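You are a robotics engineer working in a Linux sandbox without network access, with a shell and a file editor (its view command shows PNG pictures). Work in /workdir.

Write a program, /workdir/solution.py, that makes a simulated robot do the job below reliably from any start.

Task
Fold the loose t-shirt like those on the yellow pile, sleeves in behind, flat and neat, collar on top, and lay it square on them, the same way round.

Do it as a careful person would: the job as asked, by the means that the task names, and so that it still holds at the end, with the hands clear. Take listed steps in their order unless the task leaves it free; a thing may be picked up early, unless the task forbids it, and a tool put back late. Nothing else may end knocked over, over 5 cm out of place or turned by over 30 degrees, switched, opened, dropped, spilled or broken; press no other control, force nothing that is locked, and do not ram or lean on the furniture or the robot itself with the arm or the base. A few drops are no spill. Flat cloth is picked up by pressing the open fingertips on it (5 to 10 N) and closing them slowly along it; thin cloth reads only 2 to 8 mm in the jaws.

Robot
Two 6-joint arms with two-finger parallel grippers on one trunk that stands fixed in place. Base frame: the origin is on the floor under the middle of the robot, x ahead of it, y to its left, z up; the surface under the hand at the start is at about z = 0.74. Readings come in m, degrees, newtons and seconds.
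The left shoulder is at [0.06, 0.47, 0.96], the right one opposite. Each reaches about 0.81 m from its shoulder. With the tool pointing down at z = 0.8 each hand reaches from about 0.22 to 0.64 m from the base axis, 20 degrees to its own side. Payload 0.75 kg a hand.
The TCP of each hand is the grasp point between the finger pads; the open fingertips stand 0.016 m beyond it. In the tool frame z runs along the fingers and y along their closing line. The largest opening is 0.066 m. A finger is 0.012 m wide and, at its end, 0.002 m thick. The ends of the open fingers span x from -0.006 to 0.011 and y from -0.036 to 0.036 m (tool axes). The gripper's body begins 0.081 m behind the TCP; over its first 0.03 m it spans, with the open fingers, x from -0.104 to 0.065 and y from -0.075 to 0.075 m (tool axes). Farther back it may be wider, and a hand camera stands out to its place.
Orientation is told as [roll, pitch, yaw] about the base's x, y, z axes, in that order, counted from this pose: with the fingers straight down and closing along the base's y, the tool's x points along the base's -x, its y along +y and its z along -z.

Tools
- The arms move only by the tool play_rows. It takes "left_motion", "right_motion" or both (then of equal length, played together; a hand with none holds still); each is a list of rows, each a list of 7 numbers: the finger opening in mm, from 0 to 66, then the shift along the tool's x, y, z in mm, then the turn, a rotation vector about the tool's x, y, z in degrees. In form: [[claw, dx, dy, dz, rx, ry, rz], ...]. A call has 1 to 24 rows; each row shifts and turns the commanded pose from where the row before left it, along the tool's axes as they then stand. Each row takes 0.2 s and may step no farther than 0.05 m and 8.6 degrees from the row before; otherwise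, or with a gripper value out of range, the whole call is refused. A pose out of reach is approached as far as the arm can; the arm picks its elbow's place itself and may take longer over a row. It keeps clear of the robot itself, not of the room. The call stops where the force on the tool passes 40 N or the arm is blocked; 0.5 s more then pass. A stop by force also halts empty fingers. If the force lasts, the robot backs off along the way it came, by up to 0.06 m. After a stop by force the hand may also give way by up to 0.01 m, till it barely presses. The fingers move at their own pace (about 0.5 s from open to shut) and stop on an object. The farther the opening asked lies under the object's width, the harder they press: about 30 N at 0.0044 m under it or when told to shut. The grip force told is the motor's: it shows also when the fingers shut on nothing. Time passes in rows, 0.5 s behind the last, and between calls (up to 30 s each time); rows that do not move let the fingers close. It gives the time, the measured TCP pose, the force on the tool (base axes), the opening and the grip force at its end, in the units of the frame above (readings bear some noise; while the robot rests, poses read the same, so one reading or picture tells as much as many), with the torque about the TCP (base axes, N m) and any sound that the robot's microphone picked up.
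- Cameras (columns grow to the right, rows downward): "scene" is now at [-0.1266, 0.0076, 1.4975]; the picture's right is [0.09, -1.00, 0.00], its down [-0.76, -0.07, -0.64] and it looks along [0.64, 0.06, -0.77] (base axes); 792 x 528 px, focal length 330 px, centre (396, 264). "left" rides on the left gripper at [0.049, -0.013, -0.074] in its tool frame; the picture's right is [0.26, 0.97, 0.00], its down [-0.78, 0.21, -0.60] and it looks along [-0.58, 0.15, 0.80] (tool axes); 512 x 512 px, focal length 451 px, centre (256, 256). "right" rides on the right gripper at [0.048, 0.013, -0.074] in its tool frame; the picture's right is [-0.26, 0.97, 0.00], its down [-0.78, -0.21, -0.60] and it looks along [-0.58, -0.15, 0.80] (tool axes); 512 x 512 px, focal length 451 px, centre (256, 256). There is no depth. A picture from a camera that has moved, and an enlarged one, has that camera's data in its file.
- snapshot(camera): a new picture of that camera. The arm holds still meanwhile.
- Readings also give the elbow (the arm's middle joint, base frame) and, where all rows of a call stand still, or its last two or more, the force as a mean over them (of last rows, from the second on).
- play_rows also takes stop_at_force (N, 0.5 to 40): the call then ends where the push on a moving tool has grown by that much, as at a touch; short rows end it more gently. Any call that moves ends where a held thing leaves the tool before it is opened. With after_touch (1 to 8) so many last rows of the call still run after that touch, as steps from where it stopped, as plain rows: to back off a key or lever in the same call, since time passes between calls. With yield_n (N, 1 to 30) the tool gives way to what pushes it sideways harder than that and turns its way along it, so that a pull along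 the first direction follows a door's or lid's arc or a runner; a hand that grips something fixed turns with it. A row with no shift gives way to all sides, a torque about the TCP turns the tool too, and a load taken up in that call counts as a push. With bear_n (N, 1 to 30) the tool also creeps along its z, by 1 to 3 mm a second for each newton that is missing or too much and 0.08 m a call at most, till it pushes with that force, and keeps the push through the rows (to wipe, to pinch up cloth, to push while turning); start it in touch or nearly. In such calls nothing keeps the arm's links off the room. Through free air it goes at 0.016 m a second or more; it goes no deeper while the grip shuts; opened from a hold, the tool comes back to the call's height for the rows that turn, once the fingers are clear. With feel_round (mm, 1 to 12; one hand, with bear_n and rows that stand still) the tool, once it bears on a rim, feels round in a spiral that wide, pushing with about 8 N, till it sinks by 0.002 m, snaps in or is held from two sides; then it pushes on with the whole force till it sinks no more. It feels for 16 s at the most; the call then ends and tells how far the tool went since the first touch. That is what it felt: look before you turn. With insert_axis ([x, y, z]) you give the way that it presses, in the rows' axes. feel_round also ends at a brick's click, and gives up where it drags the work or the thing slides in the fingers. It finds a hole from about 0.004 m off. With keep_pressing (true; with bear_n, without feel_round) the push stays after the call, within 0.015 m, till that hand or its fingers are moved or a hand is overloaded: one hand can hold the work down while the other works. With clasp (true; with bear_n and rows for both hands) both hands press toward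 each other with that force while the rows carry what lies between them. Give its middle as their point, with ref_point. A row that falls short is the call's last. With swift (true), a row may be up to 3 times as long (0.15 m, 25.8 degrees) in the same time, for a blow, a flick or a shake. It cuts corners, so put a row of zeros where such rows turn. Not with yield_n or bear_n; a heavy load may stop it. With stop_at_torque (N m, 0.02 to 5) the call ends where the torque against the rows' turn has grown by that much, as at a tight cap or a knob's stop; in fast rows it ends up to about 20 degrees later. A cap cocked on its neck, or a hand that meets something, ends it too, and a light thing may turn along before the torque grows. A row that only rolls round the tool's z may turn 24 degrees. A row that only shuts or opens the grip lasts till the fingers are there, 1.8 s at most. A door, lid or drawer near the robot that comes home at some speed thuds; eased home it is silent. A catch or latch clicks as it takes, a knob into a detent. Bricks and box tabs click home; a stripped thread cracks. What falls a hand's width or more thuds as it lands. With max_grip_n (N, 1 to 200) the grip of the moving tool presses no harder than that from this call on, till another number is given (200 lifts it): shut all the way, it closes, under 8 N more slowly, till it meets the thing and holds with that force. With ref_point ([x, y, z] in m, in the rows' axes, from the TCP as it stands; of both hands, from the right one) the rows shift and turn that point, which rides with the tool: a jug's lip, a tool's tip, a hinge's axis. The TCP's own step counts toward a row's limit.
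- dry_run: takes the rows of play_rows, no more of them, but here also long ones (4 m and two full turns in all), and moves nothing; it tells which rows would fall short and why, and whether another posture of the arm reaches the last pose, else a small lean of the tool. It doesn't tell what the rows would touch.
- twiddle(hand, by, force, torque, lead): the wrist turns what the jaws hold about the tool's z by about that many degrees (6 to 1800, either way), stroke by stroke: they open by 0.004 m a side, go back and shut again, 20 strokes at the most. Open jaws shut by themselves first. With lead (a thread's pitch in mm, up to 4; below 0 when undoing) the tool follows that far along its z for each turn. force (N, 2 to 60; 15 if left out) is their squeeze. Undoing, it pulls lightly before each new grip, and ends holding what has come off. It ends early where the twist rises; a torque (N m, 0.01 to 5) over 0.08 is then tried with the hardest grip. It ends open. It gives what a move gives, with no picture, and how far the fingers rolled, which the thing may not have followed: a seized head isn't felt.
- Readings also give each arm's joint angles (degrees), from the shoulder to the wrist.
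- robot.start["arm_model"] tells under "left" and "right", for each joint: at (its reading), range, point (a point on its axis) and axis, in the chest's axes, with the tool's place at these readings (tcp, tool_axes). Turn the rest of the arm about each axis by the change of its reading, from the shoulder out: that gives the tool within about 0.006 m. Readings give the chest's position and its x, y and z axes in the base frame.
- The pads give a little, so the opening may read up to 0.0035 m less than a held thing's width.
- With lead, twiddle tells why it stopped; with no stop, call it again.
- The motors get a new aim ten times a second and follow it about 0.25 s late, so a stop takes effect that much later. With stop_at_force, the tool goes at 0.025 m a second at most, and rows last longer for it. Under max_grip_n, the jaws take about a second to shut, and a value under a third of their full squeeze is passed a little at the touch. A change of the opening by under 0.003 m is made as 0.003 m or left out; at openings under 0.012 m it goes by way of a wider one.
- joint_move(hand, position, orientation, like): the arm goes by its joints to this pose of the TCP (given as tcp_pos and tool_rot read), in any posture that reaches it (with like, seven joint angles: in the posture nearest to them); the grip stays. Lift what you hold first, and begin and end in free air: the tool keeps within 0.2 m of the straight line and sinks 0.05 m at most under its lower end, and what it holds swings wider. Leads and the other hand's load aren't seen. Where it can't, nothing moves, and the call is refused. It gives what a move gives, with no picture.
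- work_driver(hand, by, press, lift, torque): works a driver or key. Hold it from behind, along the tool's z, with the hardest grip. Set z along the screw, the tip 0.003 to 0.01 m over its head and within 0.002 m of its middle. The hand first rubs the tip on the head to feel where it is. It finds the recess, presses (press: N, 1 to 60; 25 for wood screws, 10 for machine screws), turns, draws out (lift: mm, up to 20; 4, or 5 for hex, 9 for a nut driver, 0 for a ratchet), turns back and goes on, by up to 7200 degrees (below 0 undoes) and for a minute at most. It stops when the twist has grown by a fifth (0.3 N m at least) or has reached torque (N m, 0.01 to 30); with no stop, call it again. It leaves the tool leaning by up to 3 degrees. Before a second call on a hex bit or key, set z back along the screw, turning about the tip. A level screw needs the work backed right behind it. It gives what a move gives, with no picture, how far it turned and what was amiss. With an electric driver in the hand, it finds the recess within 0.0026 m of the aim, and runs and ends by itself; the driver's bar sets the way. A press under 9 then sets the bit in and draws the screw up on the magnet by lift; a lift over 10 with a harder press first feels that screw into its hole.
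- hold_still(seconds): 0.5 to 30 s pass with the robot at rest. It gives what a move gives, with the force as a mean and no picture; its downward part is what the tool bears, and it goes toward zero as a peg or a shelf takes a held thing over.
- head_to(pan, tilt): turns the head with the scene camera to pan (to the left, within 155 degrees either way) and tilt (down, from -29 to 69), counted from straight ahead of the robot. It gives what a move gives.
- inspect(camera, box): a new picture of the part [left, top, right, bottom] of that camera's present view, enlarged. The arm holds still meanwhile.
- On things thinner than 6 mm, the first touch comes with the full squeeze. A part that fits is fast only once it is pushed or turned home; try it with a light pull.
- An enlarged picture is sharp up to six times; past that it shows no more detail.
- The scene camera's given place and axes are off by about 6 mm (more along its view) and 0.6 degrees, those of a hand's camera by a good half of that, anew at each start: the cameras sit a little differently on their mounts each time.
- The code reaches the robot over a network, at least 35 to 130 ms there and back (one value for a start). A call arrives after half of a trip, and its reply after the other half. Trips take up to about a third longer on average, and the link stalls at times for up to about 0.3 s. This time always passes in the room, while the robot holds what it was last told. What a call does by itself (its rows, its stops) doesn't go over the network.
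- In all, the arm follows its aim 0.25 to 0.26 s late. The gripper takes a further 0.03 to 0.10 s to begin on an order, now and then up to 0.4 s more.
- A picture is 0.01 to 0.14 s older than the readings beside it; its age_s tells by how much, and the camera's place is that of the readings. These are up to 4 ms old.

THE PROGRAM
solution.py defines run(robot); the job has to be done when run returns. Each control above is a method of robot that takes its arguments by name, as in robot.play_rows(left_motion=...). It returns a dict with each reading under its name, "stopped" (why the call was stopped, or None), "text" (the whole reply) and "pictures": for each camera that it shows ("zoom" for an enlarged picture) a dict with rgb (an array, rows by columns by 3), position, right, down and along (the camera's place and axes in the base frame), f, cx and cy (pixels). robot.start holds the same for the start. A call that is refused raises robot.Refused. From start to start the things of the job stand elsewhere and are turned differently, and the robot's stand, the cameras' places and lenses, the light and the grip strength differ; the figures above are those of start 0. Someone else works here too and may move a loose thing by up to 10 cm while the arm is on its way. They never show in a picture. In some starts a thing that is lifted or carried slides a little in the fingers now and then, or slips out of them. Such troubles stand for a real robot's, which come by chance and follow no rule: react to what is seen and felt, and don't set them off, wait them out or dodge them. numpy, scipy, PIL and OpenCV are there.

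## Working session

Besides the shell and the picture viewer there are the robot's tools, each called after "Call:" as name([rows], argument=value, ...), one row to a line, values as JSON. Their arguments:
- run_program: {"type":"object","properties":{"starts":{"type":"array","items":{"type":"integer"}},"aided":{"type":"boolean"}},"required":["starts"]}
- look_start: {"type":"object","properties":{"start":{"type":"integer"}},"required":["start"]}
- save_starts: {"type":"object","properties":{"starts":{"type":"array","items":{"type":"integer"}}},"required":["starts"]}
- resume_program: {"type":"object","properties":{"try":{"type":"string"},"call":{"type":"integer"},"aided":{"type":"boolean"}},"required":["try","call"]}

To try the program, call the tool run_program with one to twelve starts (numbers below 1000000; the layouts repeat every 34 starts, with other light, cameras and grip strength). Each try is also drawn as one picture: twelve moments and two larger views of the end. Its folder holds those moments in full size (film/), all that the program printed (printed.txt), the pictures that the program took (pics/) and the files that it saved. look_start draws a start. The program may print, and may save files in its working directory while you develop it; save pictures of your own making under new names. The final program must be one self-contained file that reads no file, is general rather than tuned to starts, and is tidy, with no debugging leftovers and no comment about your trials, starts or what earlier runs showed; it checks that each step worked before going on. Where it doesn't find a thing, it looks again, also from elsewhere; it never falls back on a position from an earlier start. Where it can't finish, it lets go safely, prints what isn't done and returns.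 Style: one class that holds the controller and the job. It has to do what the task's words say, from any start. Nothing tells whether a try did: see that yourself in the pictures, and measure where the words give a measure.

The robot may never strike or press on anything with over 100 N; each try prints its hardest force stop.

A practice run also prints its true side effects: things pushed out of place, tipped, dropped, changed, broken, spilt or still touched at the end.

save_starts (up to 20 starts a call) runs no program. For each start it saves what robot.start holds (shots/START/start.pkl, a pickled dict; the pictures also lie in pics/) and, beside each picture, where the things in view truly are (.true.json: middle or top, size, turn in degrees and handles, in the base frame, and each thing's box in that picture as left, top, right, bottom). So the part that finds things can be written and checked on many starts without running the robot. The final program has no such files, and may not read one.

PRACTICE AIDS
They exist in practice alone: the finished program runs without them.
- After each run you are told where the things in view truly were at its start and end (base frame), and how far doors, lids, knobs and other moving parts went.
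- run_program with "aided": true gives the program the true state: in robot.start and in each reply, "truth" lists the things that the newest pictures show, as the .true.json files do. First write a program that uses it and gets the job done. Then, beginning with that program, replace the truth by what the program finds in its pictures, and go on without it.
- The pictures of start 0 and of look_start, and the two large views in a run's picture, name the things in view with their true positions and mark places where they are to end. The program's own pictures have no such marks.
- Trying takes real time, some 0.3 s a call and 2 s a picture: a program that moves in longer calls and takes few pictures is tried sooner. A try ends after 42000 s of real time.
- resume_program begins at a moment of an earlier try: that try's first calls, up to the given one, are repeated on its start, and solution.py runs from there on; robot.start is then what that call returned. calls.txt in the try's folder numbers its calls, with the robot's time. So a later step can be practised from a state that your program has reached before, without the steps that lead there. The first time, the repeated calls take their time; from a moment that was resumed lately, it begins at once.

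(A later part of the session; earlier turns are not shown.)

```bash
cd /workdir/dev; cat job.py
```

```text
class Unfinished(Exception):
    """The job cannot be finished."""


class Setback(Exception):
    """A step went wrong, but may be tried again."""


@dataclass
class Bite:
    """A pinch at the cloth's edge: one finger on the cloth, the other on the table beside it."""
    edge: np.ndarray        # the point of the outline that is taken
    out: float              # heading from the cloth over that point
    yaw: float              # of the tool
    lean: int = 0           # of the tool, at the least
    depth: float = 0.030    # of the inner finger inside the edge
    width: float = 0.038    # of the opening
    top: float = 0.0        # height of the cloth's layers
    dip: float = 0.0        # of the outer finger, to get down beside them
    shift: np.ndarray = None

    @property
    def inner(self):
        return self.edge - self.depth * heading(self.out)

    @property
    def middle(self):
        return self.inner + self.width / 2 * heading(self.out)


class ShirtFolder:
    """Folds the shirt on the table and lays it on its pile.

    Only one hand reaches the pile where it stands, so it is drawn to the middle of the table to take the
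    shirt, and then put back.
    """

    PARK = {"left": (np.array([0.28, 0.49, 1.045]), tool(-30), 38),
            "right": (np.array([0.30, -0.30, 1.035]), tool(30), 38)}
    VIEWS = ((15, 50), (0, 56), (30, 45))   # of the head: pan, tilt
    HELD = 0.0008                           # the least opening with cloth in the jaws
    DIPS = (0, 2, 4, -1, 3, 6)              # added to a bite's dip after so many misses
    GRIP = (0.046, 8)  # dev

    def __init__(self, robot):
        self.robot = robot
        self.reading = robot.start
        self.goal = {hand: (*self.pose(hand), 1000 * min(self.gap(hand), 0.066)) for hand in HANDS}
        self.trail = []                                         # the way the held cloth has come
        self.misses = dict.fromkeys(HANDS, 0)                   # empty pinches in the present step
        self.mounts = {hand: [] for hand in HANDS}              # errors of the hand cameras' places
        self.offset = {hand: np.zeros(3) for hand in HANDS}     # from the head camera's places to the hands'
        self.window = self.pic = None                           # the head camera's picture of the table
        self.seen = []                                          # silhouettes of the shirt and of the pile
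        self.shirt = self.outline = self.yaw = None             # its measures when open, and how it lies now
        self.pile = self.size = self.home = None
        self.stacked = False

    # Arms

    def pose(self, hand):
        """The place of the fingertips' middle and the tool's axes, as read."""
        axes = Rotation.from_euler("xyz", self.reading[f"{hand}_tool_rot"], degrees=True).as_matrix() @ DOWNWARD
        return self.reading[f"{hand}_tcp_pos"] + axes @ TIP, axes

    def gap(self, hand):
        return self.reading[f"{hand}_finger_gap"]

    def move(self, stations, step=0.046):
        """Go through stations of {hand: (tip, axes, opening in mm)}; False if the robot stopped early."""
        path, last = [], self.goal
        for station in stations:
            station = {hand: (*within_reach(hand, tip, axes), gap) for hand, (tip, axes, gap) in station.items()}
            count = max(max(np.linalg.norm(tip - last[hand][0]) / step,
                            np.degrees(np.linalg.norm(twist(last[hand][1], axes))) / 8.5)
                        for hand, (tip, axes, _) in station.items())
            for share in np.linspace(0, 1, int(count) + 2)[1:]:
                path.append({hand: (last[hand][0] + share * (tip - last[hand][0]), blend(last[hand][1], axes, share),
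                                    last[hand][2] + share * (gap - last[hand][2]))
                             for hand, (tip, axes, gap) in station.items()})
            last = station
        return all(self.play(path[i:i + 24]) for i in range(0, len(path), 24))

    def play(self, path):
        motions = {}
        for hand in path[0]:
            rows = motions[f"{hand}_motion"] = []
            for tip, axes, gap in (row[hand] for row in path):
                old_tip, old_axes, _ = self.goal[hand]
                shift = old_axes.T @ (tip - axes @ TIP - old_tip) + TIP
                rows.append(np.r_[np.clip(gap, 0, 66), 1000 * shift, np.degrees(twist(old_axes, axes))].tolist())
                self.goal[hand] = tip, axes, gap
        self.reading = self.robot.play_rows(**motions)
        stopped = self.reading["stopped"] or "now the measured" in self.reading["text"]
        if stopped:
            for hand in path[0]:
                self.goal[hand] = *self.pose(hand), self.goal[hand][2]
        return not stopped

    def park(self):
        """Lift the hands straight up, and take them out of the view."""
        for _ in range(3):
            lifted = {hand: (np.r_[tip[:2], max(tip[2], min(tip[2] + 0.06, TABLE + 0.14))], axes, gap)
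                      for hand, (tip, axes, gap) in self.goal.items()}
            self.move([lifted, self.PARK])
            if all(np.linalg.norm(self.pose(hand)[0] - self.PARK[hand][0]) < 0.02 for hand in HANDS):
                return
            self.goal = {hand: (*self.pose(hand), self.goal[hand][2]) for hand in HANDS}

    # Eyes

    def face(self, pan, tilt):
        self.robot.head_to(pan=pan, tilt=tilt)
        pic = self.robot.snapshot(camera="scene")["pictures"]["scene"]
        uv = project(pic, [flat((x, y)) for x in (0.2, 0.8) for y in (-0.34, 0.62)])
        size = np.array(pic["rgb"].shape[1::-1]) - 1
        self.window = np.clip([uv.min(0), uv.max(0)], 0, size).astype(int).ravel().tolist()

    def table_picture(self):
        return self.robot.inspect(camera="scene", box=self.window)["pictures"]["zoom"]

    def hand_picture(self, hand):
        pic = dict(self.robot.snapshot(camera=hand)["pictures"][hand])
        error = mount_error(pic, *self.pose(hand), self.gap(hand)) if self.gap(hand) > 0.02 else None
        if error is not None:
            self.mounts[hand].append(error)
        if self.mounts[hand]:
            right, down = np.median(self.mounts[hand], 0)
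            pic["position"] = pic["position"] + right * pic["right"] + down * pic["down"]
        return pic

    def tell_apart(self):
        """The silhouettes of the shirt and of the pile; one of them is still where it was."""
        found = outlines(self.pic)[:2]
        if self.stacked:
            return found[:1] * 2
        if len(found) == 1 and self.seen:
            still = max(self.seen, key=lambda old: (distances(old, found[0]) < 0.005).mean())
            found = [still, *outlines(self.pic, still)[:1]]
        if len(found) < 2:
            return []
        return min(permutations(found), key=lambda pair: min(
            (np.linalg.norm(centroid(new) - centroid(old)) for new, old in zip(pair, self.seen)), default=0))

    def look(self, height=0.003):
        """Clear the view, and find the pile and the outline of the shirt, whose edge lies at this height."""
        self.park()
        for view in (None, *self.VIEWS) if self.window else self.VIEWS:
            if view:
                self.face(*view)
            self.pic = self.table_picture()
            seen = self.tell_apart()
            if seen:
                break
        else:
            raise Unfinished("the shirt and its pile are not both in sight")
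        self.seen, eye = seen, self.pic["position"]
        self.outline = eye[:2] + (seen[0] - eye[:2]) * (1 - height / (eye[2] - TABLE))
        self.pile, size = fit_box(eye, seen[1], self.size, 0.0 if self.pile is None else self.pile[2])
        self.note("pile", self.pile, size)
        if self.size is None:
            self.size = size

    def check_unmoved(self):
        """With the hands about to touch down, see that things still lie as in the last look."""
        pic = self.table_picture()
        now = border(pic, TABLE)
        now = now[distances(now, np.vstack(self.seen)) < 0.11]
        self.note("moved", (distances(now, border(self.pic, TABLE)) > 0.01).sum(), len(now))
        if (distances(now, border(self.pic, TABLE)) > 0.01).sum() > 80:
            raise Setback("things keep being moved")
        return pic

    def find_open(self, folded=0):
        """The frame of the shirt (hem's middle, toward the collar) that lies open, or with one side folded."""
        self.look()
        if self.shirt is None:
            frame, self.shirt = measure_shirt(self.outline)
            return frame
        model = self.shirt["outline"].copy()
        if folded:
            model[:, 1] = folded * np.minimum(folded * model[:, 1], self.half_width(model[:, 0]))
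        about = centroid(self.outline)
        origin = about - spin(self.yaw) @ centroid(model)
        points = origin + model[folded * model[:, 1] <= 0] @ spin(self.yaw).T
        shift, angle, gaps = register(self.outline, points[::4], about, 0.024, 30)
        self.note("track", shift, round(angle, 1), round((gaps < 0.012).mean(), 2))
        if (gaps < 0.015).mean() < 0.35:
            raise Setback("the shirt does not lie flat")
        return np.r_[(origin - about - shift) @ spin(angle) + about, self.yaw - angle]

    def find_folded(self, height, lengths):
        """The frame of the middle of the folded shirt, whose length must lie within these limits."""
        self.look(height)
        corners, yaw = fit_corners(self.outline, self.yaw)
        frame = np.r_[corners.mean(0), yaw]
        self.note("folded", frame, 1000 * local(frame, corners).ravel())
        if not lengths[0] < np.ptp(local(frame, corners)[:, 0]) / self.shirt["length"] < lengths[1]:
            raise Setback("the shirt has not taken the shape that it should")
        return frame

    def find_strip(self):
        return self.find_folded(0.005, (0.75, 1.2))

    def find_packet(self):
        return self.find_folded(0.012, (0.35, 0.68))

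    def corner(self, point, out):
        """The point of the outline near a place that stands out farthest along a heading."""
        near = self.outline[np.linalg.norm(self.outline - point[:2], axis=1) < 0.035]
        if not len(near):
            raise Setback("the shirt's edge is not where it should be")
        ahead = near @ heading(out)[:2]
        return flat(near[ahead > ahead.max() - 0.002].mean(0))

    def end_point(self, frame, v):
        """The point of the folded shirt's lower end that lies this far off its axis."""
        uv = local(frame, self.outline)
        u = uv[(np.abs(uv[:, 1] - v) < 0.007) & (uv[:, 0] < 0), 0]
        if not len(u):
            raise Setback("the folded shirt is too narrow")
        return place(frame, np.median(u), v)

    def aim(self, hand, bite, above):
        """Set the bite by where the hand's own camera sees the cloth's edge.

        That camera is unsure along the way that it looks, so there the picture from above is asked.
        """
        points = border(self.hand_picture(hand), TABLE + 0.002 + bite.top / 4) - bite.shift[:2]
        points = points[np.linalg.norm(points - bite.edge[:2], axis=1) < 0.065]
        shift = np.zeros(3)
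        if len(points) >= 25:
            seen, _, gaps = register(self.outline, points, bite.edge[:2], 0.028)
            self.note("aim", hand, len(points), 1000 * seen, 1000 * (bite.shift[:2] + seen), round((gaps < 0.004).mean(), 2))
            shift[:2] = seen * ((gaps < 0.004).mean() > 0.6)
        if bite.lean:
            way, ahead = heading(bite.yaw), find_tips(above, *self.pose(hand))
            wanted = 0.3 * shift @ way if ahead is None else 0.003 - ahead - bite.shift @ way
            shift += (wanted - shift @ way) * way
            self.note("tips", hand, ahead, 1000 * (bite.shift + shift))
        bite.shift = bite.shift + shift

    # Handling cloth

    def slide(self, frame, goal, spots, top, route):
        """Press on the cloth at spots {hand: (u, v, tool's yaw)} and take its frame to the goal.

        In a large turn, the route's points (x, y, yaw) bend the way that the spots' middle takes.
        """
        centre = np.mean([spot[:2] for spot in spots.values()], 0)
        start, end = (np.r_[place(f, *centre)[:2], f[2]] for f in (frame, goal))
        points = [start, *np.array(route if abs(goal[2] - frame[2]) > 45 else ()), end]

        def station(share, height):
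            now = curve(points, share)
            poses = {}
            for hand, (u, v, yaw) in spots.items():
                arm = np.array([u, v]) - centre
                arm *= 1 + 0.008 * min(1, 3 * share) / max(np.linalg.norm(arm), 0.01)   # keeps the cloth taut
                poses[hand] = place(now, *arm, height), tool(now[2] + yaw), 30 if len(spots) > 1 else 64
            return poses

        way = np.abs(np.diff(points, axis=0)).sum(0)
        shares = np.linspace(0, 1, int(max(np.hypot(*way[:2]) / 0.022, way[2] / 6, 3)) + 2)
        self.move([station(0, top + 0.06), station(0, top + 0.02)])
        for hand in spots:
            if not self.mounts[hand]:
                self.hand_picture(hand)
        self.check_unmoved()
        if self.move([station(0, top + 0.004), station(0, -0.008)] + [station(share, -0.008) for share in shares]
                     + [station(1, height) for height in (-0.008, top + 0.02, top + 0.06)]):
            self.yaw = goal[2]

    def bring(self, find, goal, slack, spots, top=0.0, route=()):
        """Slide the cloth until it lies within slack (x, y, yaw) of the goal, as the hands reckon places."""
        for attempt in range(4):
            frame = find()
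            self.yaw = frame[2]
            felt = frame + np.mean([self.offset[hand] for hand in spots], 0)
            self.note("bring", felt - goal)
            if (np.abs(felt - goal) < np.multiply(slack, 1 + attempt / 6)).all():
                return frame
            if attempt < 3:
                self.slide(felt, np.array(goal), spots, top, route)
        raise Setback("the shirt does not slide to where the hands can work on it")

    def shut(self, hands, press):
        """Close the fingers slowly while they bear on the cloth; False if the robot stopped early."""
        rows = [{} for _ in range(int(max(1000 * self.gap(hand) - 9 for hand in hands) / 5) + 3)]
        for hand in hands:
            (tip, axes, gap), at = self.goal[hand], self.pose(hand)[0]
            sink = press * np.interp(np.linalg.norm((at - SHOULDER[hand])[:2]), [0.45, 0.68], [0.009, 0.013])
            gaps = [*np.linspace(min(gap, max(1000 * self.gap(hand), 9)), 9, len(rows) - 1), 0]
            for row, gap in zip(rows, gaps):
                row[hand] = np.r_[tip[:2], at[2] - sink], axes, gap
        return self.play(rows)

    def pinch(self, bites):
        """Take the cloth with both hands; a hand that shuts on nothing tries once more."""
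        def over(hands, height):
            poses = {}
            for hand in hands:
                bite = bites[hand]
< truncated lines 306-341 >
...ift - before[hand]) > 0.015 for hand in todo):
                break
        self.release(bites)
        raise Setback("the fingers get no hold of the cloth")

    def carry(self, stations, step=0.046, commit=0):
        """Take held cloth along. If it slips out before the last commit stations, lay it back as it was."""
        while stations:
            count = len(stations)
            if not self.move(stations, step):
                count = 1 + np.argmin([np.linalg.norm(s["left"][0] - self.pose("left")[0]) for s in stations])
            self.trail, stations = self.trail + stations[:count], stations[count:]
            if min(map(self.gap, self.trail[0])) < self.HELD and len(stations) >= commit:
                self.move(self.trail[::-1])
                self.release(self.trail[0])
                raise Setback("the cloth slips out of the fingers")

    def release(self, hands, ahead=0.0, opening=26):
        steps = ((0, 0), (0, 0), (0.4, 0.004), (0.8, 0.016), (1, 0.04), (1, 0.08))
        self.move([{hand: (tip + share * ahead + up * UP, axes, max(gap, opening))
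                    for hand, (tip, axes, gap) in self.goal.items() if hand in hands} for share, up in steps])

    # Folding

    def half_width(self, u):
        """Of the folded shirt; the lower half is a little narrower, so that it stays hidden."""
        return self.shirt["half"] * (0.525 + 0.025 * np.asarray(u) / self.shirt["length"])

    def excess_width(self, frame, side):
        """How far the held fold lies outside its place, at the sleeve and at the hem; None if it is hidden."""
        points = border(self.table_picture(), TABLE + 0.003)
        points = points[distances(points, self.outline) < 0.2]
        u, v = local(frame, points).T
        resting = points[(side * v < 0.03) & (u < 0.46)]
        if len(resting) < 40:
            return None
        shift, angle, _ = register(self.outline, resting[::2], place(frame, 0.2, 0)[:2], 0.012)
        u, v = local(np.r_[place(frame, 0.2, 0)[:2] + shift, frame[2] + angle], points).T + [[0.2], [0]]
        fold = (np.abs(side * v - 0.11) < 0.045) & (u > 0.02) & (u < 0.385)
        if fold.sum() < 40 or np.ptp(u[fold]) < 0.08:
            return None
        at = np.array([0.36, 0.02])
        self.note("rest", len(resting), 1000 * shift, round(angle, 1), fold.sum(), round(u[fold].max(), 2))
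        return side * np.polyval(fit_line(u[fold], v[fold]), at) - self.half_width(at)

    def fold_side(self, frame, side):
        """Fold one side over with its sleeve. The collar lies to the left."""
        yaw, inward = frame[2], heading(frame[2] - 90 * side)
        cuff, hem = place(frame, *(self.shirt["cuff"] * [1, side])), place(frame, 0, self.shirt["half"] * side)
        bites = {"left": Bite(self.corner(cuff, yaw + 76 * side), yaw + 76 * side, yaw - 180 - 14 * side),
                 "right": Bite(self.corner(hem, yaw + 135 * side), yaw + 135 * side, yaw + 45 * side)}
        ends = {"left": (turn(heading(yaw), 18 * side) @ tool(yaw - 180 + 14 * side), 0.035, 0.046),
                "right": (tool(yaw - 30 * side), 0.024, 0.010)}
        self.pinch(bites)
        stations = [{} for _ in range(14)]
        for hand, (axes, height, slack) in ends.items():
            u, v = local(frame, bites[hand].inner)
            start, travel = flat(self.pose(hand)[0]), 2 * (abs(v) - self.half_width(u)) - slack
            for station, share in zip(stations, np.linspace(0, 1, len(stations) + 1)[1:]):
                along = travel * (share + (1 - np.cos(np.pi * share)) / 2) / 2
                up = 0.45 * travel * np.sin(np.pi * share) + 0.003 + share * (height - 0.003)
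                station[hand] = start + along * inward + up * UP, blend(self.goal[hand][1], axes, share), 0
        self.carry(stations, commit=5)
        for _ in range(5):
            excess = self.excess_width(frame, side)
            self.note("excess", None if excess is None else 1000 * excess)
            if excess is None or excess.max() < 0.003:
                break
            pulls = dict(zip(HANDS, np.clip(1.8 * excess, 0, 0.025)))
            self.move([{hand: (tip + pulls[hand] * inward, axes, 0) for hand, (tip, axes, _) in self.goal.items()}], 0.01)
        self.release(HANDS, 0.008 * inward)
        self.look()
        widest = (side * local(frame, self.outline)[:, 1]).max()
        self.note("widest", widest)
        if widest > self.shirt["half"] + 0.02:
            raise Setback("a side of the shirt does not stay folded")

    def fold_first_side(self):
        frame = self.bring(self.find_open, (0.526, -0.19, 90), (0.016, 0.035, 6),
                           {"left": (0.33, 0.09, -92), "right": (0.11, -0.09, -2)},
                           route=[(0.48, -0.03, 40), (0.57, 0.10, 118)])
        self.fold_side(frame, 1)

    def fold_second_side(self):
        frame = self.bring(lambda: self.find_open(1), (0.34, -0.18, 90), (0.018, 0.035, 6),
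                           {"left": (0.395, 0.01, -150), "right": (0.07, 0.0, -30)}, 0.008)
        self.fold_side(frame, -1)

    def fold_in_half(self):
        """Turn the shirt so that its hem is near, and lay its lower half over the sleeves."""
        frame = self.bring(self.find_strip, (0.495, 0.0, 0), (0.015, 0.03, 7),
                           {"left": (0.08, 0.0, -45), "right": (-0.152, 0.0, 90)}, 0.015, [(0.44, 0.0, 40)])
        bites = {hand: Bite(self.end_point(frame, 0.06 * s), frame[2] + 180, frame[2] - 90 * s, 37, 0.027, 0.036, 0.006, 0.5)
                 for hand, s in SIDE.items()}
        first = np.mean([local(frame, bite.middle)[0] for bite in bites.values()])
        collar = local(frame, self.outline)[:, 0].max()
        self.pinch(bites)
        axes = {hand: self.goal[hand][1] for hand in HANDS}

        def station(u, height):
            return {hand: (place(frame, u, 0.063 * s, height) + bites[hand].shift, axes[hand], 0)
                    for hand, s in SIDE.items()}

        def extent(height):
            """Where the cloth on the table begins and ends, along its axis."""
            u, v = local(frame, border(self.table_picture(), TABLE + height)).T
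            u = u[(np.abs(v) < 0.07) & (u > first) & (u < collar + 0.02)]
            return np.percentile(u, [4, 99]) if len(u) > 30 else None

        self.carry([station(first + 0.02 * share, 0.2 * share) for share in np.linspace(0.1, 1, 10)])
        seen = extent(0.004)
        self.note("drawn", collar, seen)
        collar = collar - 0.09 if seen is None else seen[1]
        last = collar - 0.068
        path = [(last - 0.19 * (1 - np.sin(a)), 0.04 + 0.135 * np.cos(a)) for a in np.radians(np.linspace(15, 90, 11))]
        path = [*np.linspace((first + 0.02, 0.2), path[0], 5)[1:-1], *path]
        self.carry([station(*point) for point in path], 0.034, commit=5)
        for _ in range(2):
            seen = extent(0.012)
            self.note("length", seen, None if seen is None else collar - seen[0])
            excess = 0.0 if seen is None else collar - seen[0] - 0.515 * self.shirt["length"]
            if excess < 0.003:
                break
            last += min(1.8 * excess, 0.02)
            self.move([station(last, 0.04)], 0.01)
        self.release(HANDS, 0.022 * heading(frame[2]), 32)
        self.find_packet()

    def turn_round(self):
        """Turn the folded shirt so that its fold is far, and take it to the right of the middle."""
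        return self.bring(self.find_packet, (0.41, -0.145, 180), (0.015, 0.02, 7), {"right": (-0.01, 0.0, -112)}, 0.025,
                          [(0.40, -0.07, 0)])

    # Stacking

    def draw_pile(self, goal):
        """Press on the pile and draw it to the goal, keeping to the near side of the table."""
        start, end = (frame + self.offset["left"] for frame in (self.pile, goal))
        via = (start + end) / 2
        if abs(start[1] - end[1]) > 0.15:
            via[0] = min(via[0], min(start[0], end[0]) + 0.02)

        def station(share, height):
            at = curve([start, via, end], share)
            return {"left": (flat(at, height), tool(at[2] - via[2]), 62)}

        height = self.size[2] + 0.016
        self.move([station(0, height + 0.06), station(0, height + 0.016), station(0, height + 0.008)])
        self.check_unmoved()
        self.home = self.pile if self.home is None else self.home
        for height in np.arange(height, 0.0, -0.007):
            before = self.pose("left")[0][2]
            if not self.move([station(0, height)]) or before - self.pose("left")[0][2] < 0.003:
                break
        top = self.pose("left")[0][2] - TABLE
        self.note("top", top, height)
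        shares = np.linspace(0, 1, int(max(np.linalg.norm((end - start)[:2]) / 0.022, abs(end - start)[2] / 4)) + 3)
        self.move([station(share, top - 0.01) for share in (0, shares[1] / 3, *shares[1:], 1)]
                  + [station(1, top + height) for height in (0.03, 0.08)])

    def bring_pile(self, goal, slack):
        """Draw the pile until it stands within slack (x, y, yaw) of the goal."""
        for attempt in range(4):
            self.note("bring pile", self.pile - goal)
            if (np.abs(self.pile - goal) < np.multiply(slack, 1 + attempt / 3)).all():
                return
            if attempt < 3:
                self.draw_pile(goal)
                self.look(0.012)
        raise Setback("the pile does not slide to its place")

    def lay_on_pile(self):
        """Take the folded shirt by its shoulders and hem together, and lay it, front up, on the pile beside it."""
        frame = self.turn_round() - [0, 0, 180]
        before = centroid(self.outline)
        self.bring_pile(np.array([0.40, frame[1] + 0.295, -12]), (0.015, 0.015, 7))
        if np.linalg.norm(centroid(self.outline) - before) > 0.008:
            raise Setback("things keep being moved")
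        pile, top = self.pile, self.size[2]
        depth, dip = self.GRIP
        bites = {hand: Bite(self.end_point(frame, 0.063 * s), frame[2] + 180, frame[2] - 90 * s, 37,
                            depth, depth + 0.006, 0.016, dip) for hand, s in SIDE.items()}
        grip = np.r_[np.mean([bite.middle for bite in bites.values()], 0)[:2], frame[2]]
        self.pinch(bites)

        def station(at, u, height):
            return {hand: (place(at, u, 0.066 * s, height) + bites[hand].shift, tool(at[2] - 90 * s, 40), 0)
                    for hand, s in SIDE.items()}

        self.carry([station(grip, 0.03, 0.11)], 0.02)
        self.shot("lift")  # dev
        self.shots(HANDS, "lifted")  # dev
        self.carry([station(grip, 0.03, 0.2), station(grip, 0.01, 0.28)], 0.03)
        self.shot("hang")  # dev
        self.carry([station(pile, -0.135, 0.28), station(pile, -0.135, top + 0.16)], 0.03)
        self.shot("hang")  # dev
        at, u, low = pile.copy(), 0.035, top + 0.03
        self.move([station(at, *point) for point in (
            (-0.08, top + 0.135), (-0.03, top + 0.115), (0.01, top + 0.085), (0.028, top + 0.055), (u, low + 0.005))], 0.018)
        for _ in range(3):
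            mark = find_print(self.table_picture(), pile, TABLE + top + 0.03)
            miss = np.array([0.06 - u, 0.0]) if mark is None else [0.003, 0.0] - local(pile, mark)
            self.note("miss", mark, "u", 1000 * u, 1000 * miss)
            u += np.clip(miss[0], 0, 0.03)
            at[:2] = place(at, 0, np.clip(miss[1], -0.02, 0.02))[:2]
            self.move([station(at, u, low)], 0.008)
            if miss[0] < 0.008 and abs(miss[1]) < 0.008:
                break
        self.shot("last")  # dev
        self.release(HANDS, 0.03 * heading(pile[2]), 40)
        self.stacked, self.size = True, self.size + [0.0, 0.0, 0.025]

    def push_pile(self, hand, length, swing, error):
        """Push the pile along an arc with the fingertips, low on its right side. Returns where it should end."""
        contact = np.clip(0.0056 * np.radians(swing) / length, -0.04, 0.04)

        def station(share, back, height):
            frame = veer(self.pile, share * length, share * swing)
            tip = place(frame, contact, -self.size[1] / 2 - 0.004 - error[0] - back, height) + self.offset[hand]
            return {hand: (tip, tool(frame[2] + 90 - error[1], 35), 62)}

        shares = np.linspace(0, 1, int(length / 0.016) + 3)
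        while hand == "right" and len(shares) > 3 and not reaches(hand, *station(shares[-1], 0, 0.006)[hand][:2]):
            shares = shares[:-1]
        self.move([station(0, 0.033, 0.2), station(0, 0.033, 0.05)])
        self.check_unmoved()
        self.move([station(0, *pose) for pose in ((0.033, 0.028), (0.031, 0.016), (0.027, 0.01), (0.016, 0.007))]
                  + [station(share, 0, 0.006) for share in shares]
                  + [station(shares[-1], *pose) for pose in ((0, 0.006), (0.028, 0.02), (0.035, 0.2))])
        return veer(self.pile, shares[-1] * length, shares[-1] * swing)

    def put_pile_back(self):
        """With the shirt on it, the pile is pushed from the side, so that the shirt is not creased."""
        if self.home is None:
            return
        self.look()
        errors = {hand: np.zeros(2) for hand in HANDS}      # by how much a push ends ahead, and turned
        for _ in range(6 * self.stacked):
            length, swing = first_arc(self.pile, self.home)
            self.note("push", self.pile - self.home, round(length, 3), round(swing, 1))
            if length < 0.01:
                break
            begin = place(self.pile, 0, -self.size[1] / 2 - 0.03), tool(self.pile[2] + 90, 35)
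            hand = "right" if reaches("right", *begin) and not reaches("left", *begin) else "left"
            self.pile = planned = self.push_pile(hand, length, swing, errors[hand])
            self.look()
            errors[hand] += np.clip([local(planned, self.pile)[1], self.pile[2] - planned[2]], [-0.02, -8], [0.02, 8])
            self.note("pushed", hand, 1000 * local(planned, self.pile), round(self.pile[2] - planned[2], 1), errors[hand])
        self.bring_pile(self.home, (0.028, 0.028, 15) if self.stacked else (0.008, 0.008, 3))

    # The job

    def insist(self, step):
        """Do a step; after a setback, begin it anew with a fresh look."""
        self.misses = dict.fromkeys(HANDS, 0)
        for attempt in range(4):
            try:
                return step()
            except Setback as setback:
                self.note("SETBACK", setback)
                if attempt == 3:
                    raise Unfinished(setback)

    def work(self):
        jobs = {"the shirt is not folded and on its pile":
                (self.fold_first_side, self.fold_second_side, self.fold_in_half, self.lay_on_pile),
                "the pile is not back in its place": (self.put_pile_back,)}
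        for failure, steps in jobs.items():
            try:
                for step in steps:
                    self.insist(step)
            except Unfinished as reason:
                print(f"Not done: {failure}, as {reason}.")
        self.park()
```

```bash
cd /workdir/dev; cat devlog.py ids.py e13.py; cat fake3.py; cat ik.py; cat lib.py
```

```text
import pickle, sys, time, traceback
np.set_printoptions(precision=3, suppress=True, linewidth=220)
_LOG = open('log.txt', 'w')
class Dev(ShirtFolder):
    k = 0; t0 = time.time(); stage = ''
    TAGS = {'fold_first_side': 'A', 'fold_second_side': 'B', 'fold_in_half': 'H', 'lay_on_pile': 'L', 'put_pile_back': 'P'}
    def note(self, *words):
        print(*[w.round(1) if isinstance(w, np.ndarray) and w.size and np.abs(w).max() > 3 and len(w) != 3 else w for w in words], file=_LOG, flush=True)
    def insist(self, step):
        self.stage = self.TAGS.get(step.__name__, 'X'); self.note('#### step', step.__name__); return super().insist(step)
    def save(self, name, pic):
        self.k += 1
        pickle.dump({'pic': pic, 'read': {k: v for k, v in self.reading.items() if k != 'pictures'}, 'outline': self.outline, 'truth': self.robot.truth}, open(f'v{self.k:02d}_{name}.pkl', 'wb'))
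    def table_picture(self, name=None):
        name = self.stage + (name or {'look': 'look', 'check_unmoved': 'hover'}.get(sys._getframe(1).f_code.co_name, 'held'))
        pic = super().table_picture(); self.save(name, pic)
        self.note(f'== v{self.k:02d} {name} call={self.robot.n} t={self.reading["time"]:.0f} real={time.time()-self.t0:.0f}')
        if 'hover' in name: return pic
        for t in self.robot.truth or []:
            if 'loose' in t['name']: self.note('   truth', {k: v for k, v in t.items() if k not in ('box', 'name')})
        self.note('   piles', [(t['centre'], round(t['yaw'] + 90)) for t in self.robot.truth or [] if t['name'] == 'folded t-shirt'])
        return pic
    shot = table_picture
    def hand_picture(self, hand, name='above'):
        pic = super().hand_picture(hand); self.save(f'{self.stage}{name}_{hand}', pic); return pic
    def shots(self, hands, name):
        for hand in hands: self.save(f'{self.stage}{name}_{hand}', self.robot.snapshot(camera=hand)['pictures'][hand])
    def play(self, path, *a):
        want = dict(path[-1]); ok = super().play(path, *a); l = self.reading
        text = [x for x in l['text'].split('\n') if x and not x.startswith(('left_', 'right_', 'time', 'chest', 'head', 'left joints', 'right joints', 'stops so far', 'truth'))]
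        self.note(f'  #{self.robot.n} n={len(path)}', *[f"{h[0]}:{self.pose(h)[0]} e={(1000*(self.pose(h)[0]-want[h][0])).round().astype(int)} F={np.round(l[h+'_wrist_force']).astype(int)} g={1000*self.gap(h):.1f}" for h in want], text or l['stopped'] or '')
        return ok
class Counter:
    def __init__(s, robot): s._r = robot; s.n = 0; s.start = robot.start; s.Refused = robot.Refused; s.truth = None
    def __getattr__(s, name):
        def call(**kw):
            s.n += 1; r = getattr(s._r, name)(**kw); s.truth = r.get('truth'); return r
        return call
IDS={0: [0.304, 0.182, 1.07, 0.277, -0.087, 1.05], 1: [0.323, 0.146, 1.042, 0.33, -0.13, 1.038], 2: [0.321, 0.151, 1.048, 0.33, -0.129, 1.038], 3: [0.324, 0.144, 1.016, 0.282, -0.064, 1.032], 4: [0.359, 0.214, 0.993, 0.281, -0.072, 1.066], 5: [0.325, 0.142, 1.059, 0.337, -0.109, 0.993], 6: [0.374, 0.188, 1.009, 0.335, -0.114, 0.99], 7: [0.352, 0.225, 0.981, 0.398, -0.127, 0.968], 8: [0.345, 0.237, 1.027, 0.399, -0.125, 0.968], 9: [0.322, 0.148, 1.044, 0.273, -0.098, 1.063], 10: [0.361, 0.211, 1.028, 0.335, -0.116, 1.044], 11: [0.32, 0.152, 1.046, 0.338, -0.108, 1.026], 12: [0.322, 0.146, 1.027, 0.343, -0.087, 0.995], 13: [0.366, 0.202, 0.98, 0.343, -0.086, 0.996], 14: [0.368, 0.199, 0.977, 0.283, -0.06, 1.032], 15: [0.425, 0.259, 1.013, 0.281, -0.068, 1.045], 16: [0.371, 0.194, 1.028, 0.34, -0.102, 1.031], 17: [0.321, 0.15, 1.015, 0.27, -0.105, 1.061], 18: [0.395, 0.255, 0.988, 0.338, -0.105, 0.997], 19: [0.388, 0.215, 0.999, 0.338, -0.103, 0.979]}
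def start_id(robot):
    v=np.array(robot.start['left_tcp_pos']+robot.start['right_tcp_pos'])
    return min(IDS,key=lambda s:np.abs(np.array(IDS[s])-v).sum())
def run(robot):
    sid = start_id(robot); job = Dev(Counter(robot))
    k = [0,1,2,3,4,5,8,9,12,14,16,19].index(sid)
    job.GRIP = ((0.042, 0.052)[k % 2], (4, 8, 12)[k % 3])
    job.note('start', sid, job.GRIP)
    try: job.work()
    except Exception: job.note(traceback.format_exc())
"""Kinematic check with a drawn world."""
import sys, os, pickle, numpy as np, cv2
from fake import Fake
os.makedirs('/tmp/fk',exist_ok=True); os.chdir('/tmp/fk')
BODY=np.array([[0,y,z] for y in(-.075,-.04,0,.04,.075) for z in(-.081,-.11)]+[[x,y,z] for x in(-.104,-.06,.065) for y in(-.02,.02) for z in(-.081,-.11)]+[[0,0,z] for z in (0.016,-0.03,-.15,-.2)])
class F2(Fake):
    def play_rows(s,left_motion=None,right_motion=None,**k):
        n=len(left_motion or right_motion); assert n<=24; t=s.t; best=1; plat=1; lean=0
        for i in range(n):
            r=super().play_rows(left_motion and left_motion[i:i+1],right_motion and right_motion[i:i+1],**k); s.n-=1
            B={h:BODY@s.R[h].T+s.p[h] for h in s.p}
            best=min(best,np.linalg.norm(B['left'][:,None]-B['right'][None],axis=2).min())
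            lean=max(lean,*[np.degrees(np.arccos(min(1,-s.R[h][2,2]))) for h in s.R])
            for h in B:
                low=B[h][B[h][:,2]<0.87]
                if len(low): plat=min(plat,low[:,0].min())
        if lean>55: print('  lean',s.n,round(lean),s.p)
        s.t=t+0.2*n+0.7; s.n+=1; r['time']=s.t
        for h in B:
            uv=local(W_['pile'],B[h]); k=(abs(uv[:,0])<.105)&(abs(uv[:,1])<.088)&(B[h][:,2]<.741+W_['h']+.008); k[-4:-2]=False
            if k.any(): print('  pile',s.n,h,s.p[h])
        if best<0.06: print('  close',s.n,round(best,3),s.p)
        if plat<0.19: print('  platform',s.n,round(plat,3),s.p)
        return r
    def inspect(s,camera,box): return s.rep({'zoom':s.draw()})
CAM=pickle.load(open('/workdir/runs/009_start2/v01_start.pkl','rb'))['pic']
for sid in sys.argv[1:]:
    g={}; exec(compile(open('/workdir/solution.py').read(),'solution','exec'),g)
    J=g['ShirtFolder']; place=g['place']; project=g['project']; local=g['local']; spin=g['spin']; rng=np.random.default_rng(int(sid))
    half=[(0,0),(0,.166),(.263,.166),(.254,.205),(.346,.254),(.404,.155),(.45,.052),(.434,0)]
    K=np.array(half+[(u,-v) for u,v in half[::-1]]); K=np.vstack([np.linspace(a,b,20) for a,b in zip(K,K[1:])])
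    W=dict(F=np.array([.2485,.028,5.]),K=K,n=0,pile=np.array(eval(os.environ.get('HOME_POSE','[0.5,0.45,22.]'))),h=.063)
    W_=W
    def draw():
        im=np.zeros((528,792,3),np.uint8); im[:]=(70,130,100)
        if W['n']<4: cv2.fillPoly(im,[(16*project(CAM,[place(W['F'],*p,.003) for p in W['K']+[-.09*(W['n']==2 and f.st['left_finger_gap']<.01 and f.p['left'][2]>.77 and f.p['left'][1]<.2),0]])).astype(np.int32)],(200,150,40),shift=4)
        P=project(CAM,[place(W['pile'],u*.094,v*.085,z) for u in(-1,1) for v in(-1,1) for z in(0,W['h'])])
        cv2.fillPoly(im,[cv2.convexHull((16*P).astype(np.int32))],(200,150,40),shift=4)
        return dict(CAM,rgb=im)
    slide,release=J.slide,J.release
    def slide2(s,frame,goal,*a):
        slide(s,frame,goal,*a); uv=local(frame,W['F']); e=rng.normal(size=3)*[.006,.01,3]
        W['F']=np.r_[place(goal+e,*uv)[:2],W['F'][2]+goal[2]+e[2]-frame[2]]
    def release2(s,*a):
        release(s,*a); W['n']+=1; K=W['K']=W['K'].copy()
        if W['n']==1: K[:,1]=np.minimum(K[:,1],.094)
        if W['n']==2: K[:,1]=np.maximum(K[:,1],-.094)
        if W['n']==3: K[:,0]=np.maximum(K[:,0],.22)-.09
        if W['n']==4: W['h']=.085
    dp,pp=J.draw_pile,J.push_pile
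    def dp2(s,goal): dp(s,goal); W['pile']=goal+rng.normal(size=3)*[.004,.004,2]; print('  drawn',W['pile'])
    def pp2(s,hand,*a):
        r=pp(s,hand,*a); W['pile']=r+rng.normal(size=3)*[.005,.005,2]; print('  push',hand,np.round(a[:2],2),W['pile']); return r
    J.draw_pile,J.push_pile=dp2,pp2
    J.slide,J.release=slide2,release2; J.aim=lambda *a,**k:None
    f=F2(int(sid)); f.draw=draw; g['run'](f); print(sid,'time',round(f.t,1),'calls',f.n,W['pile'])
    log=open('log.txt').read() if 'Dev' in g else ''
    if 'Traceback' in log: print(log[log.index('Traceback'):])
    print(*[l for l in log.split('\n') if 'SETBACK' in l])
"""Joint angles for a tool pose (dev only)."""
import numpy as np
from scipy.spatial.transform import Rotation as Rot
L1,L2,L3=0.3059,0.2968,0.2
def Rz(a): return Rot.from_euler('z',a).as_matrix()
def Ry(a): return Rot.from_euler('y',a).as_matrix()
def ik(hand,tcp,R,prev=None):
    w=np.asarray(tcp)-L3*R[:,2]-[0.06,0.47 if hand=='left' else -0.47,0.96]
    q1=np.arctan2(w[1],w[0]); r=np.hypot(*w[:2]); d=min(np.linalg.norm(w),L1+L2-1e-6)
    el=np.arctan2(w[2],r); a=np.arccos((L1*L1+d*d-L2*L2)/(2*L1*d)); b=np.arccos((L2*L2+d*d-L1*L1)/(2*L2*d))
    up=np.pi/2-(el+a); fore=np.pi/2-(el-b)
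    M=(Rz(q1)@Ry(fore)).T@R
    q6=np.arccos(np.clip(M[2,2],-1,1)); q5=np.arctan2(M[1,2],M[0,2]); q7=np.arctan2(M[2,1],-M[2,0])
    return np.degrees([q1,up,fore-up,q5,q6,q7])
if __name__=='__main__':
    from lib import *; from core import *
    np.set_printoptions(precision=1,suppress=True)
    for s in (1,8):
        r=load(get('014',s,'Lpressed_right')[0])['read']
        for h in HANDS:
            R=Rot.from_euler("xyz",r[h+"_tool_rot"],degrees=True).as_matrix()@DOWNWARD
            print(h,r[h+'_joint angles'],ik(h,r[h+'_tcp_pos'],R))
    for x,y in ((.33,-.14),(.33,-.08),(.38,-.14),(.38,-.08),(.45,-.1),(.5,-.05)):
        for diag in (0,20):
            for dip in (5,10):
                o=[]
                for h,s in SIDE.items():
                    R=turn(heading(180-diag*s+90),dip)@tool(-(90+diag)*s,37); tip=flat((x,y+.063*s)); o.append((ik(h,tip-R@TIP,R)[3:],reaches(h,tip,R)))
                print(x,y,diag,dip,*o[0],*o[1])
import glob,pickle,sys,numpy as np,cv2
np.set_printoptions(precision=3,suppress=True,linewidth=220)
def files(run,s): return sorted(glob.glob(f'/workdir/runs/{run}_start{s}/v*.pkl'),key=lambda f:int(f.split('/')[-1][1:].split('_')[0]))
def name(f): return f.split('/')[-1][:-4].split('_',1)[1]
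def load(f): return pickle.load(open(f,'rb'))
def get(run,s,n): return [f for f in files(run,s) if name(f)==n]
def starts(run): return sorted(int(d.split('start')[1]) for d in glob.glob(f'/workdir/runs/{run}_start*'))
def top(pic,x0=0.15,x1=0.85,y0=-0.3,y1=0.35,z=0.744,cell=0.001):
    from core import project
    x,y=np.meshgrid(np.arange(x1,x0,-cell),np.arange(y1,y0,-cell),indexing='ij')
    uv=project(pic,np.stack([x,y,np.full_like(x,z)],-1)).astype(np.float32)
    im=cv2.remap(pic['rgb'],uv[...,0],uv[...,1],cv2.INTER_LINEAR)
    def dots(P,c,r=1):
        for p in np.atleast_2d(P): cv2.circle(im,(int((y1-p[1])/cell),int((x1-p[0])/cell)),r,c,-1)
    return im,dots
```

```bash
cd /workdir/dev; sed -n 296,345p job.py; cat rows.py t25.py t15.py t29.py t22.py
```

```text
            for row, gap in zip(rows, gaps):
                row[hand] = np.r_[tip[:2], at[2] - sink], axes, gap
        return self.play(rows)

    def pinch(self, bites):
        """Take the cloth with both hands; a hand that shuts on nothing tries once more."""
        def over(hands, height):
            poses = {}
            for hand in hands:
                bite = bites[hand]
                tip = bite.middle + bite.shift
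                dip = 1.9 + 1.6 * away(hand, tip) @ heading(bite.out) + bite.dip
                dip += self.DIPS[self.misses[hand] % len(self.DIPS)]
                axes = turn(heading(bite.out + 90), dip) @ level(hand, tip, bite.yaw, bite.lean)
                if height > 0:
                    tip = tip + (height + bite.top) * UP
                else:
                    tip = tip + (height + 0.007 * np.hypot(*axes[:2, 2])) * UP - 0.005 * away(hand, tip)
                poses[hand] = tip, axes, 1000 * bite.width
            return poses

        todo, down = list(bites), (0.008, 0, -0.008, -0.008)
        for hand in todo:
            bites[hand].shift = self.offset[hand]
        self.move([over(todo, 0.075), over(todo, 0.02)])
        above = self.check_unmoved()
        for hand in todo:
            self.aim(hand, bites[hand], above)
            self.offset[hand] = bites[hand].shift
        for press in (1, 1.2):
            self.move([over(todo, height) for height in (0.018, *down)])
            self.shots(todo, "pressed")  # dev
            any(self.shut(todo, press) for _ in range(3))
            self.shots(todo, "pinched")  # dev
            todo = [hand for hand in todo if self.gap(hand) < self.HELD]
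            if not todo:
                self.trail = [{hand: (self.pose(hand)[0] + 0.004 * UP, self.goal[hand][1], 0) for hand in bites}]
                return
            before = {hand: bites[hand].shift for hand in todo}
            for hand in todo:
                self.misses[hand] += 1
            self.move([over(todo, 0.012), over(todo, 0.04), over(todo, 0.02)])
            above = self.table_picture()
            for hand in todo:
                self.aim(hand, bites[hand], above)
            if any(np.linalg.norm(bites[hand].shift - before[hand]) > 0.015 for hand in todo):
                break
        self.release(bites)
        raise Setback("the fingers get no hold of the cloth")

"""rows.py run size starts(comma) name[:index]@x,y,z,r ...  : raw crops, one row a start"""
import glob,pickle,sys,numpy as np,cv2
from show import *
from core import project
run,size=sys.argv[1],int(sys.argv[2]); ims=[];names=[]; cols=len(sys.argv[4:])
if sys.argv[-1].isdigit(): cols=int(sys.argv.pop())
for s in sys.argv[3].split(','):
    fs=sorted(glob.glob(f'/workdir/runs/{run}_start{s}/v*.pkl'),key=lambda f:int(f.split('/')[-1][1:].split('_')[0]))
    for a in sys.argv[4:]:
        n,_,c=a.partition('@'); n,_,i=n.partition(':')
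        try: f=[f for f in fs if f.endswith('_'+n+'.pkl')][int(i or 0)]
        except IndexError: ims.append(np.zeros((50,50,3),np.uint8)); names.append(''); continue
        d=pickle.load(open(f,'rb')); p=d['pic']; im=p['rgb']
        if c:
            c=[float(x) for x in c.split(',')]
            if len(c)==1: c=[t for t in d['truth'] if 'loose' in t['name']][0]['centre']+c
            u,v=project(p,c[:3]).astype(int); r=int(c[3]*p['f']/np.linalg.norm(p['position']-c[:3])); P=r+1200; im=np.pad(im,((P,P),(P,P),(0,0)))[v+P-r:v+P+r,u+P-r:u+P+r]
        ims.append(bright(im)); names.append(f"{s} {f.split('/')[-1][:-4]}")
sheet(ims,names,cols,size,'a.png')
"""t25.py RUN starts stage [idx]: hand-camera crops about the fingertips, pressed and pinched"""
import sys; from show import *; from lib import *; from core import *
run,st=sys.argv[1],sys.argv[3]; idx=int(sys.argv[4]) if len(sys.argv)>4 else 0; ims=[];names=[]
for s in sys.argv[2].split(','):
    for h in HANDS:
        for n in ('pressed','pinched'):
            fs=get(run,int(s),f'{st}{n}_{h}')
            if len(fs)<=max(idx,0): ims.append(np.zeros((50,50,3),np.uint8)); names.append(''); continue
            d=load(fs[idx]); p=d['pic']; r=d['read']
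            ax=Rotation.from_euler("xyz",r[h+"_tool_rot"],degrees=True).as_matrix()@DOWNWARD
            u,v=project(p,r[h+'_tcp_pos']+ax@TIP).astype(int); R=170
            im=np.pad(p['rgb'],((R,R),(R,R),(0,0)))[v-20:v+2*R-20,u:u+2*R]
            ims.append(bright(im)); names.append(f"{s} {h[0]} {n} {1000*r[h+'_finger_gap']:.1f}")
sheet(ims,names,int(sys.argv[5]) if len(sys.argv)>5 else 4,int(sys.argv[6]) if len(sys.argv)>6 else 330,'a.png')
from core import *; from lib import *
np.set_printoptions(precision=0,suppress=True,linewidth=250)
run=sys.argv[1]
for s in starts(run):
    for n,i in (('Llook',0),('Llook',-1),('Plook',0),('Plook',-1)):
        L=get(run,s,n)
        if not L: continue
        T=load(L[i])['truth']; t=[t for t in T if 'loose' in t['name']]
        if not t: continue
        t=t[0]; C=np.array(t['corners']); P=[p for p in T if p['name']=='folded t-shirt']
        if n=='Plook' and P:
            p=max(P,key=lambda p:p['centre'][2]); fr=np.r_[p['centre'][:2],p['yaw']+90]; fr[2]=(fr[2]+90)%180-90
        else:
            (c,(w,h),a)=cv2.minAreaRect((1000*C[:,:2]).astype(np.float32)); fr=np.r_[np.array(c)/1000,(a+45)%90-45]
        uv=1000*local(fr,C)
        print(s,n,i,'top',round(1000*(t['top_z']-.741)),'corners',*uv,'own',*1000*local(fr,np.array(t['own_corners'])),'neck',1000*local(fr,np.array(t['neck'])), len(P))
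t=load(get(run,starts(run)[0],'Plook')[0])['truth']; print([x for x in t if 'shirt' in x['name']][:2])
from lib import *; from core import *
np.set_printoptions(precision=0,suppress=True,linewidth=200)
def pose(r,h):
    ax=Rotation.from_euler("xyz",r[h+"_tool_rot"],degrees=True).as_matrix()@DOWNWARD
    return r[h+'_tcp_pos']+ax@TIP,ax
run=sys.argv[1]
for s in starts(run):
    for f in get(run,s,'Llift'):
        d=load(f); c,yaw=fit_corners(d['outline'],0); T=np.array([pose(d['read'],h)[0] for h in HANDS]); fr=np.r_[T.mean(0)[:2],yaw]
        u,v=local(fr,border(d['pic'],T[:,2].mean())).T; k=(abs(v)<.115)&(u>-.2)&(u<.05)
        print(s,[round(1000*np.percentile(u[k&(v*g>.04)],3)) if (k&(v*g>.04)).any() else None for g in (1,-1)],round(1000*np.percentile(u[k],3)),'h',1000*(T[:,2]-TABLE),[round(1000*d['read'][h+'_finger_gap'],1) for h in HANDS])
import sys; from show import *; from lib import *
ims=[];names=[]
for a in sys.argv[3:]:
    s,n,i=a.split(':')
    f=get(sys.argv[1],int(s),n)[int(i)]; ims.append(bright(load(f)['pic']['rgb'])); names.append(s+' '+f.split('/')[-1][:-4])
sheet(ims,names,int(sys.argv[2]),390,'a.png')
```

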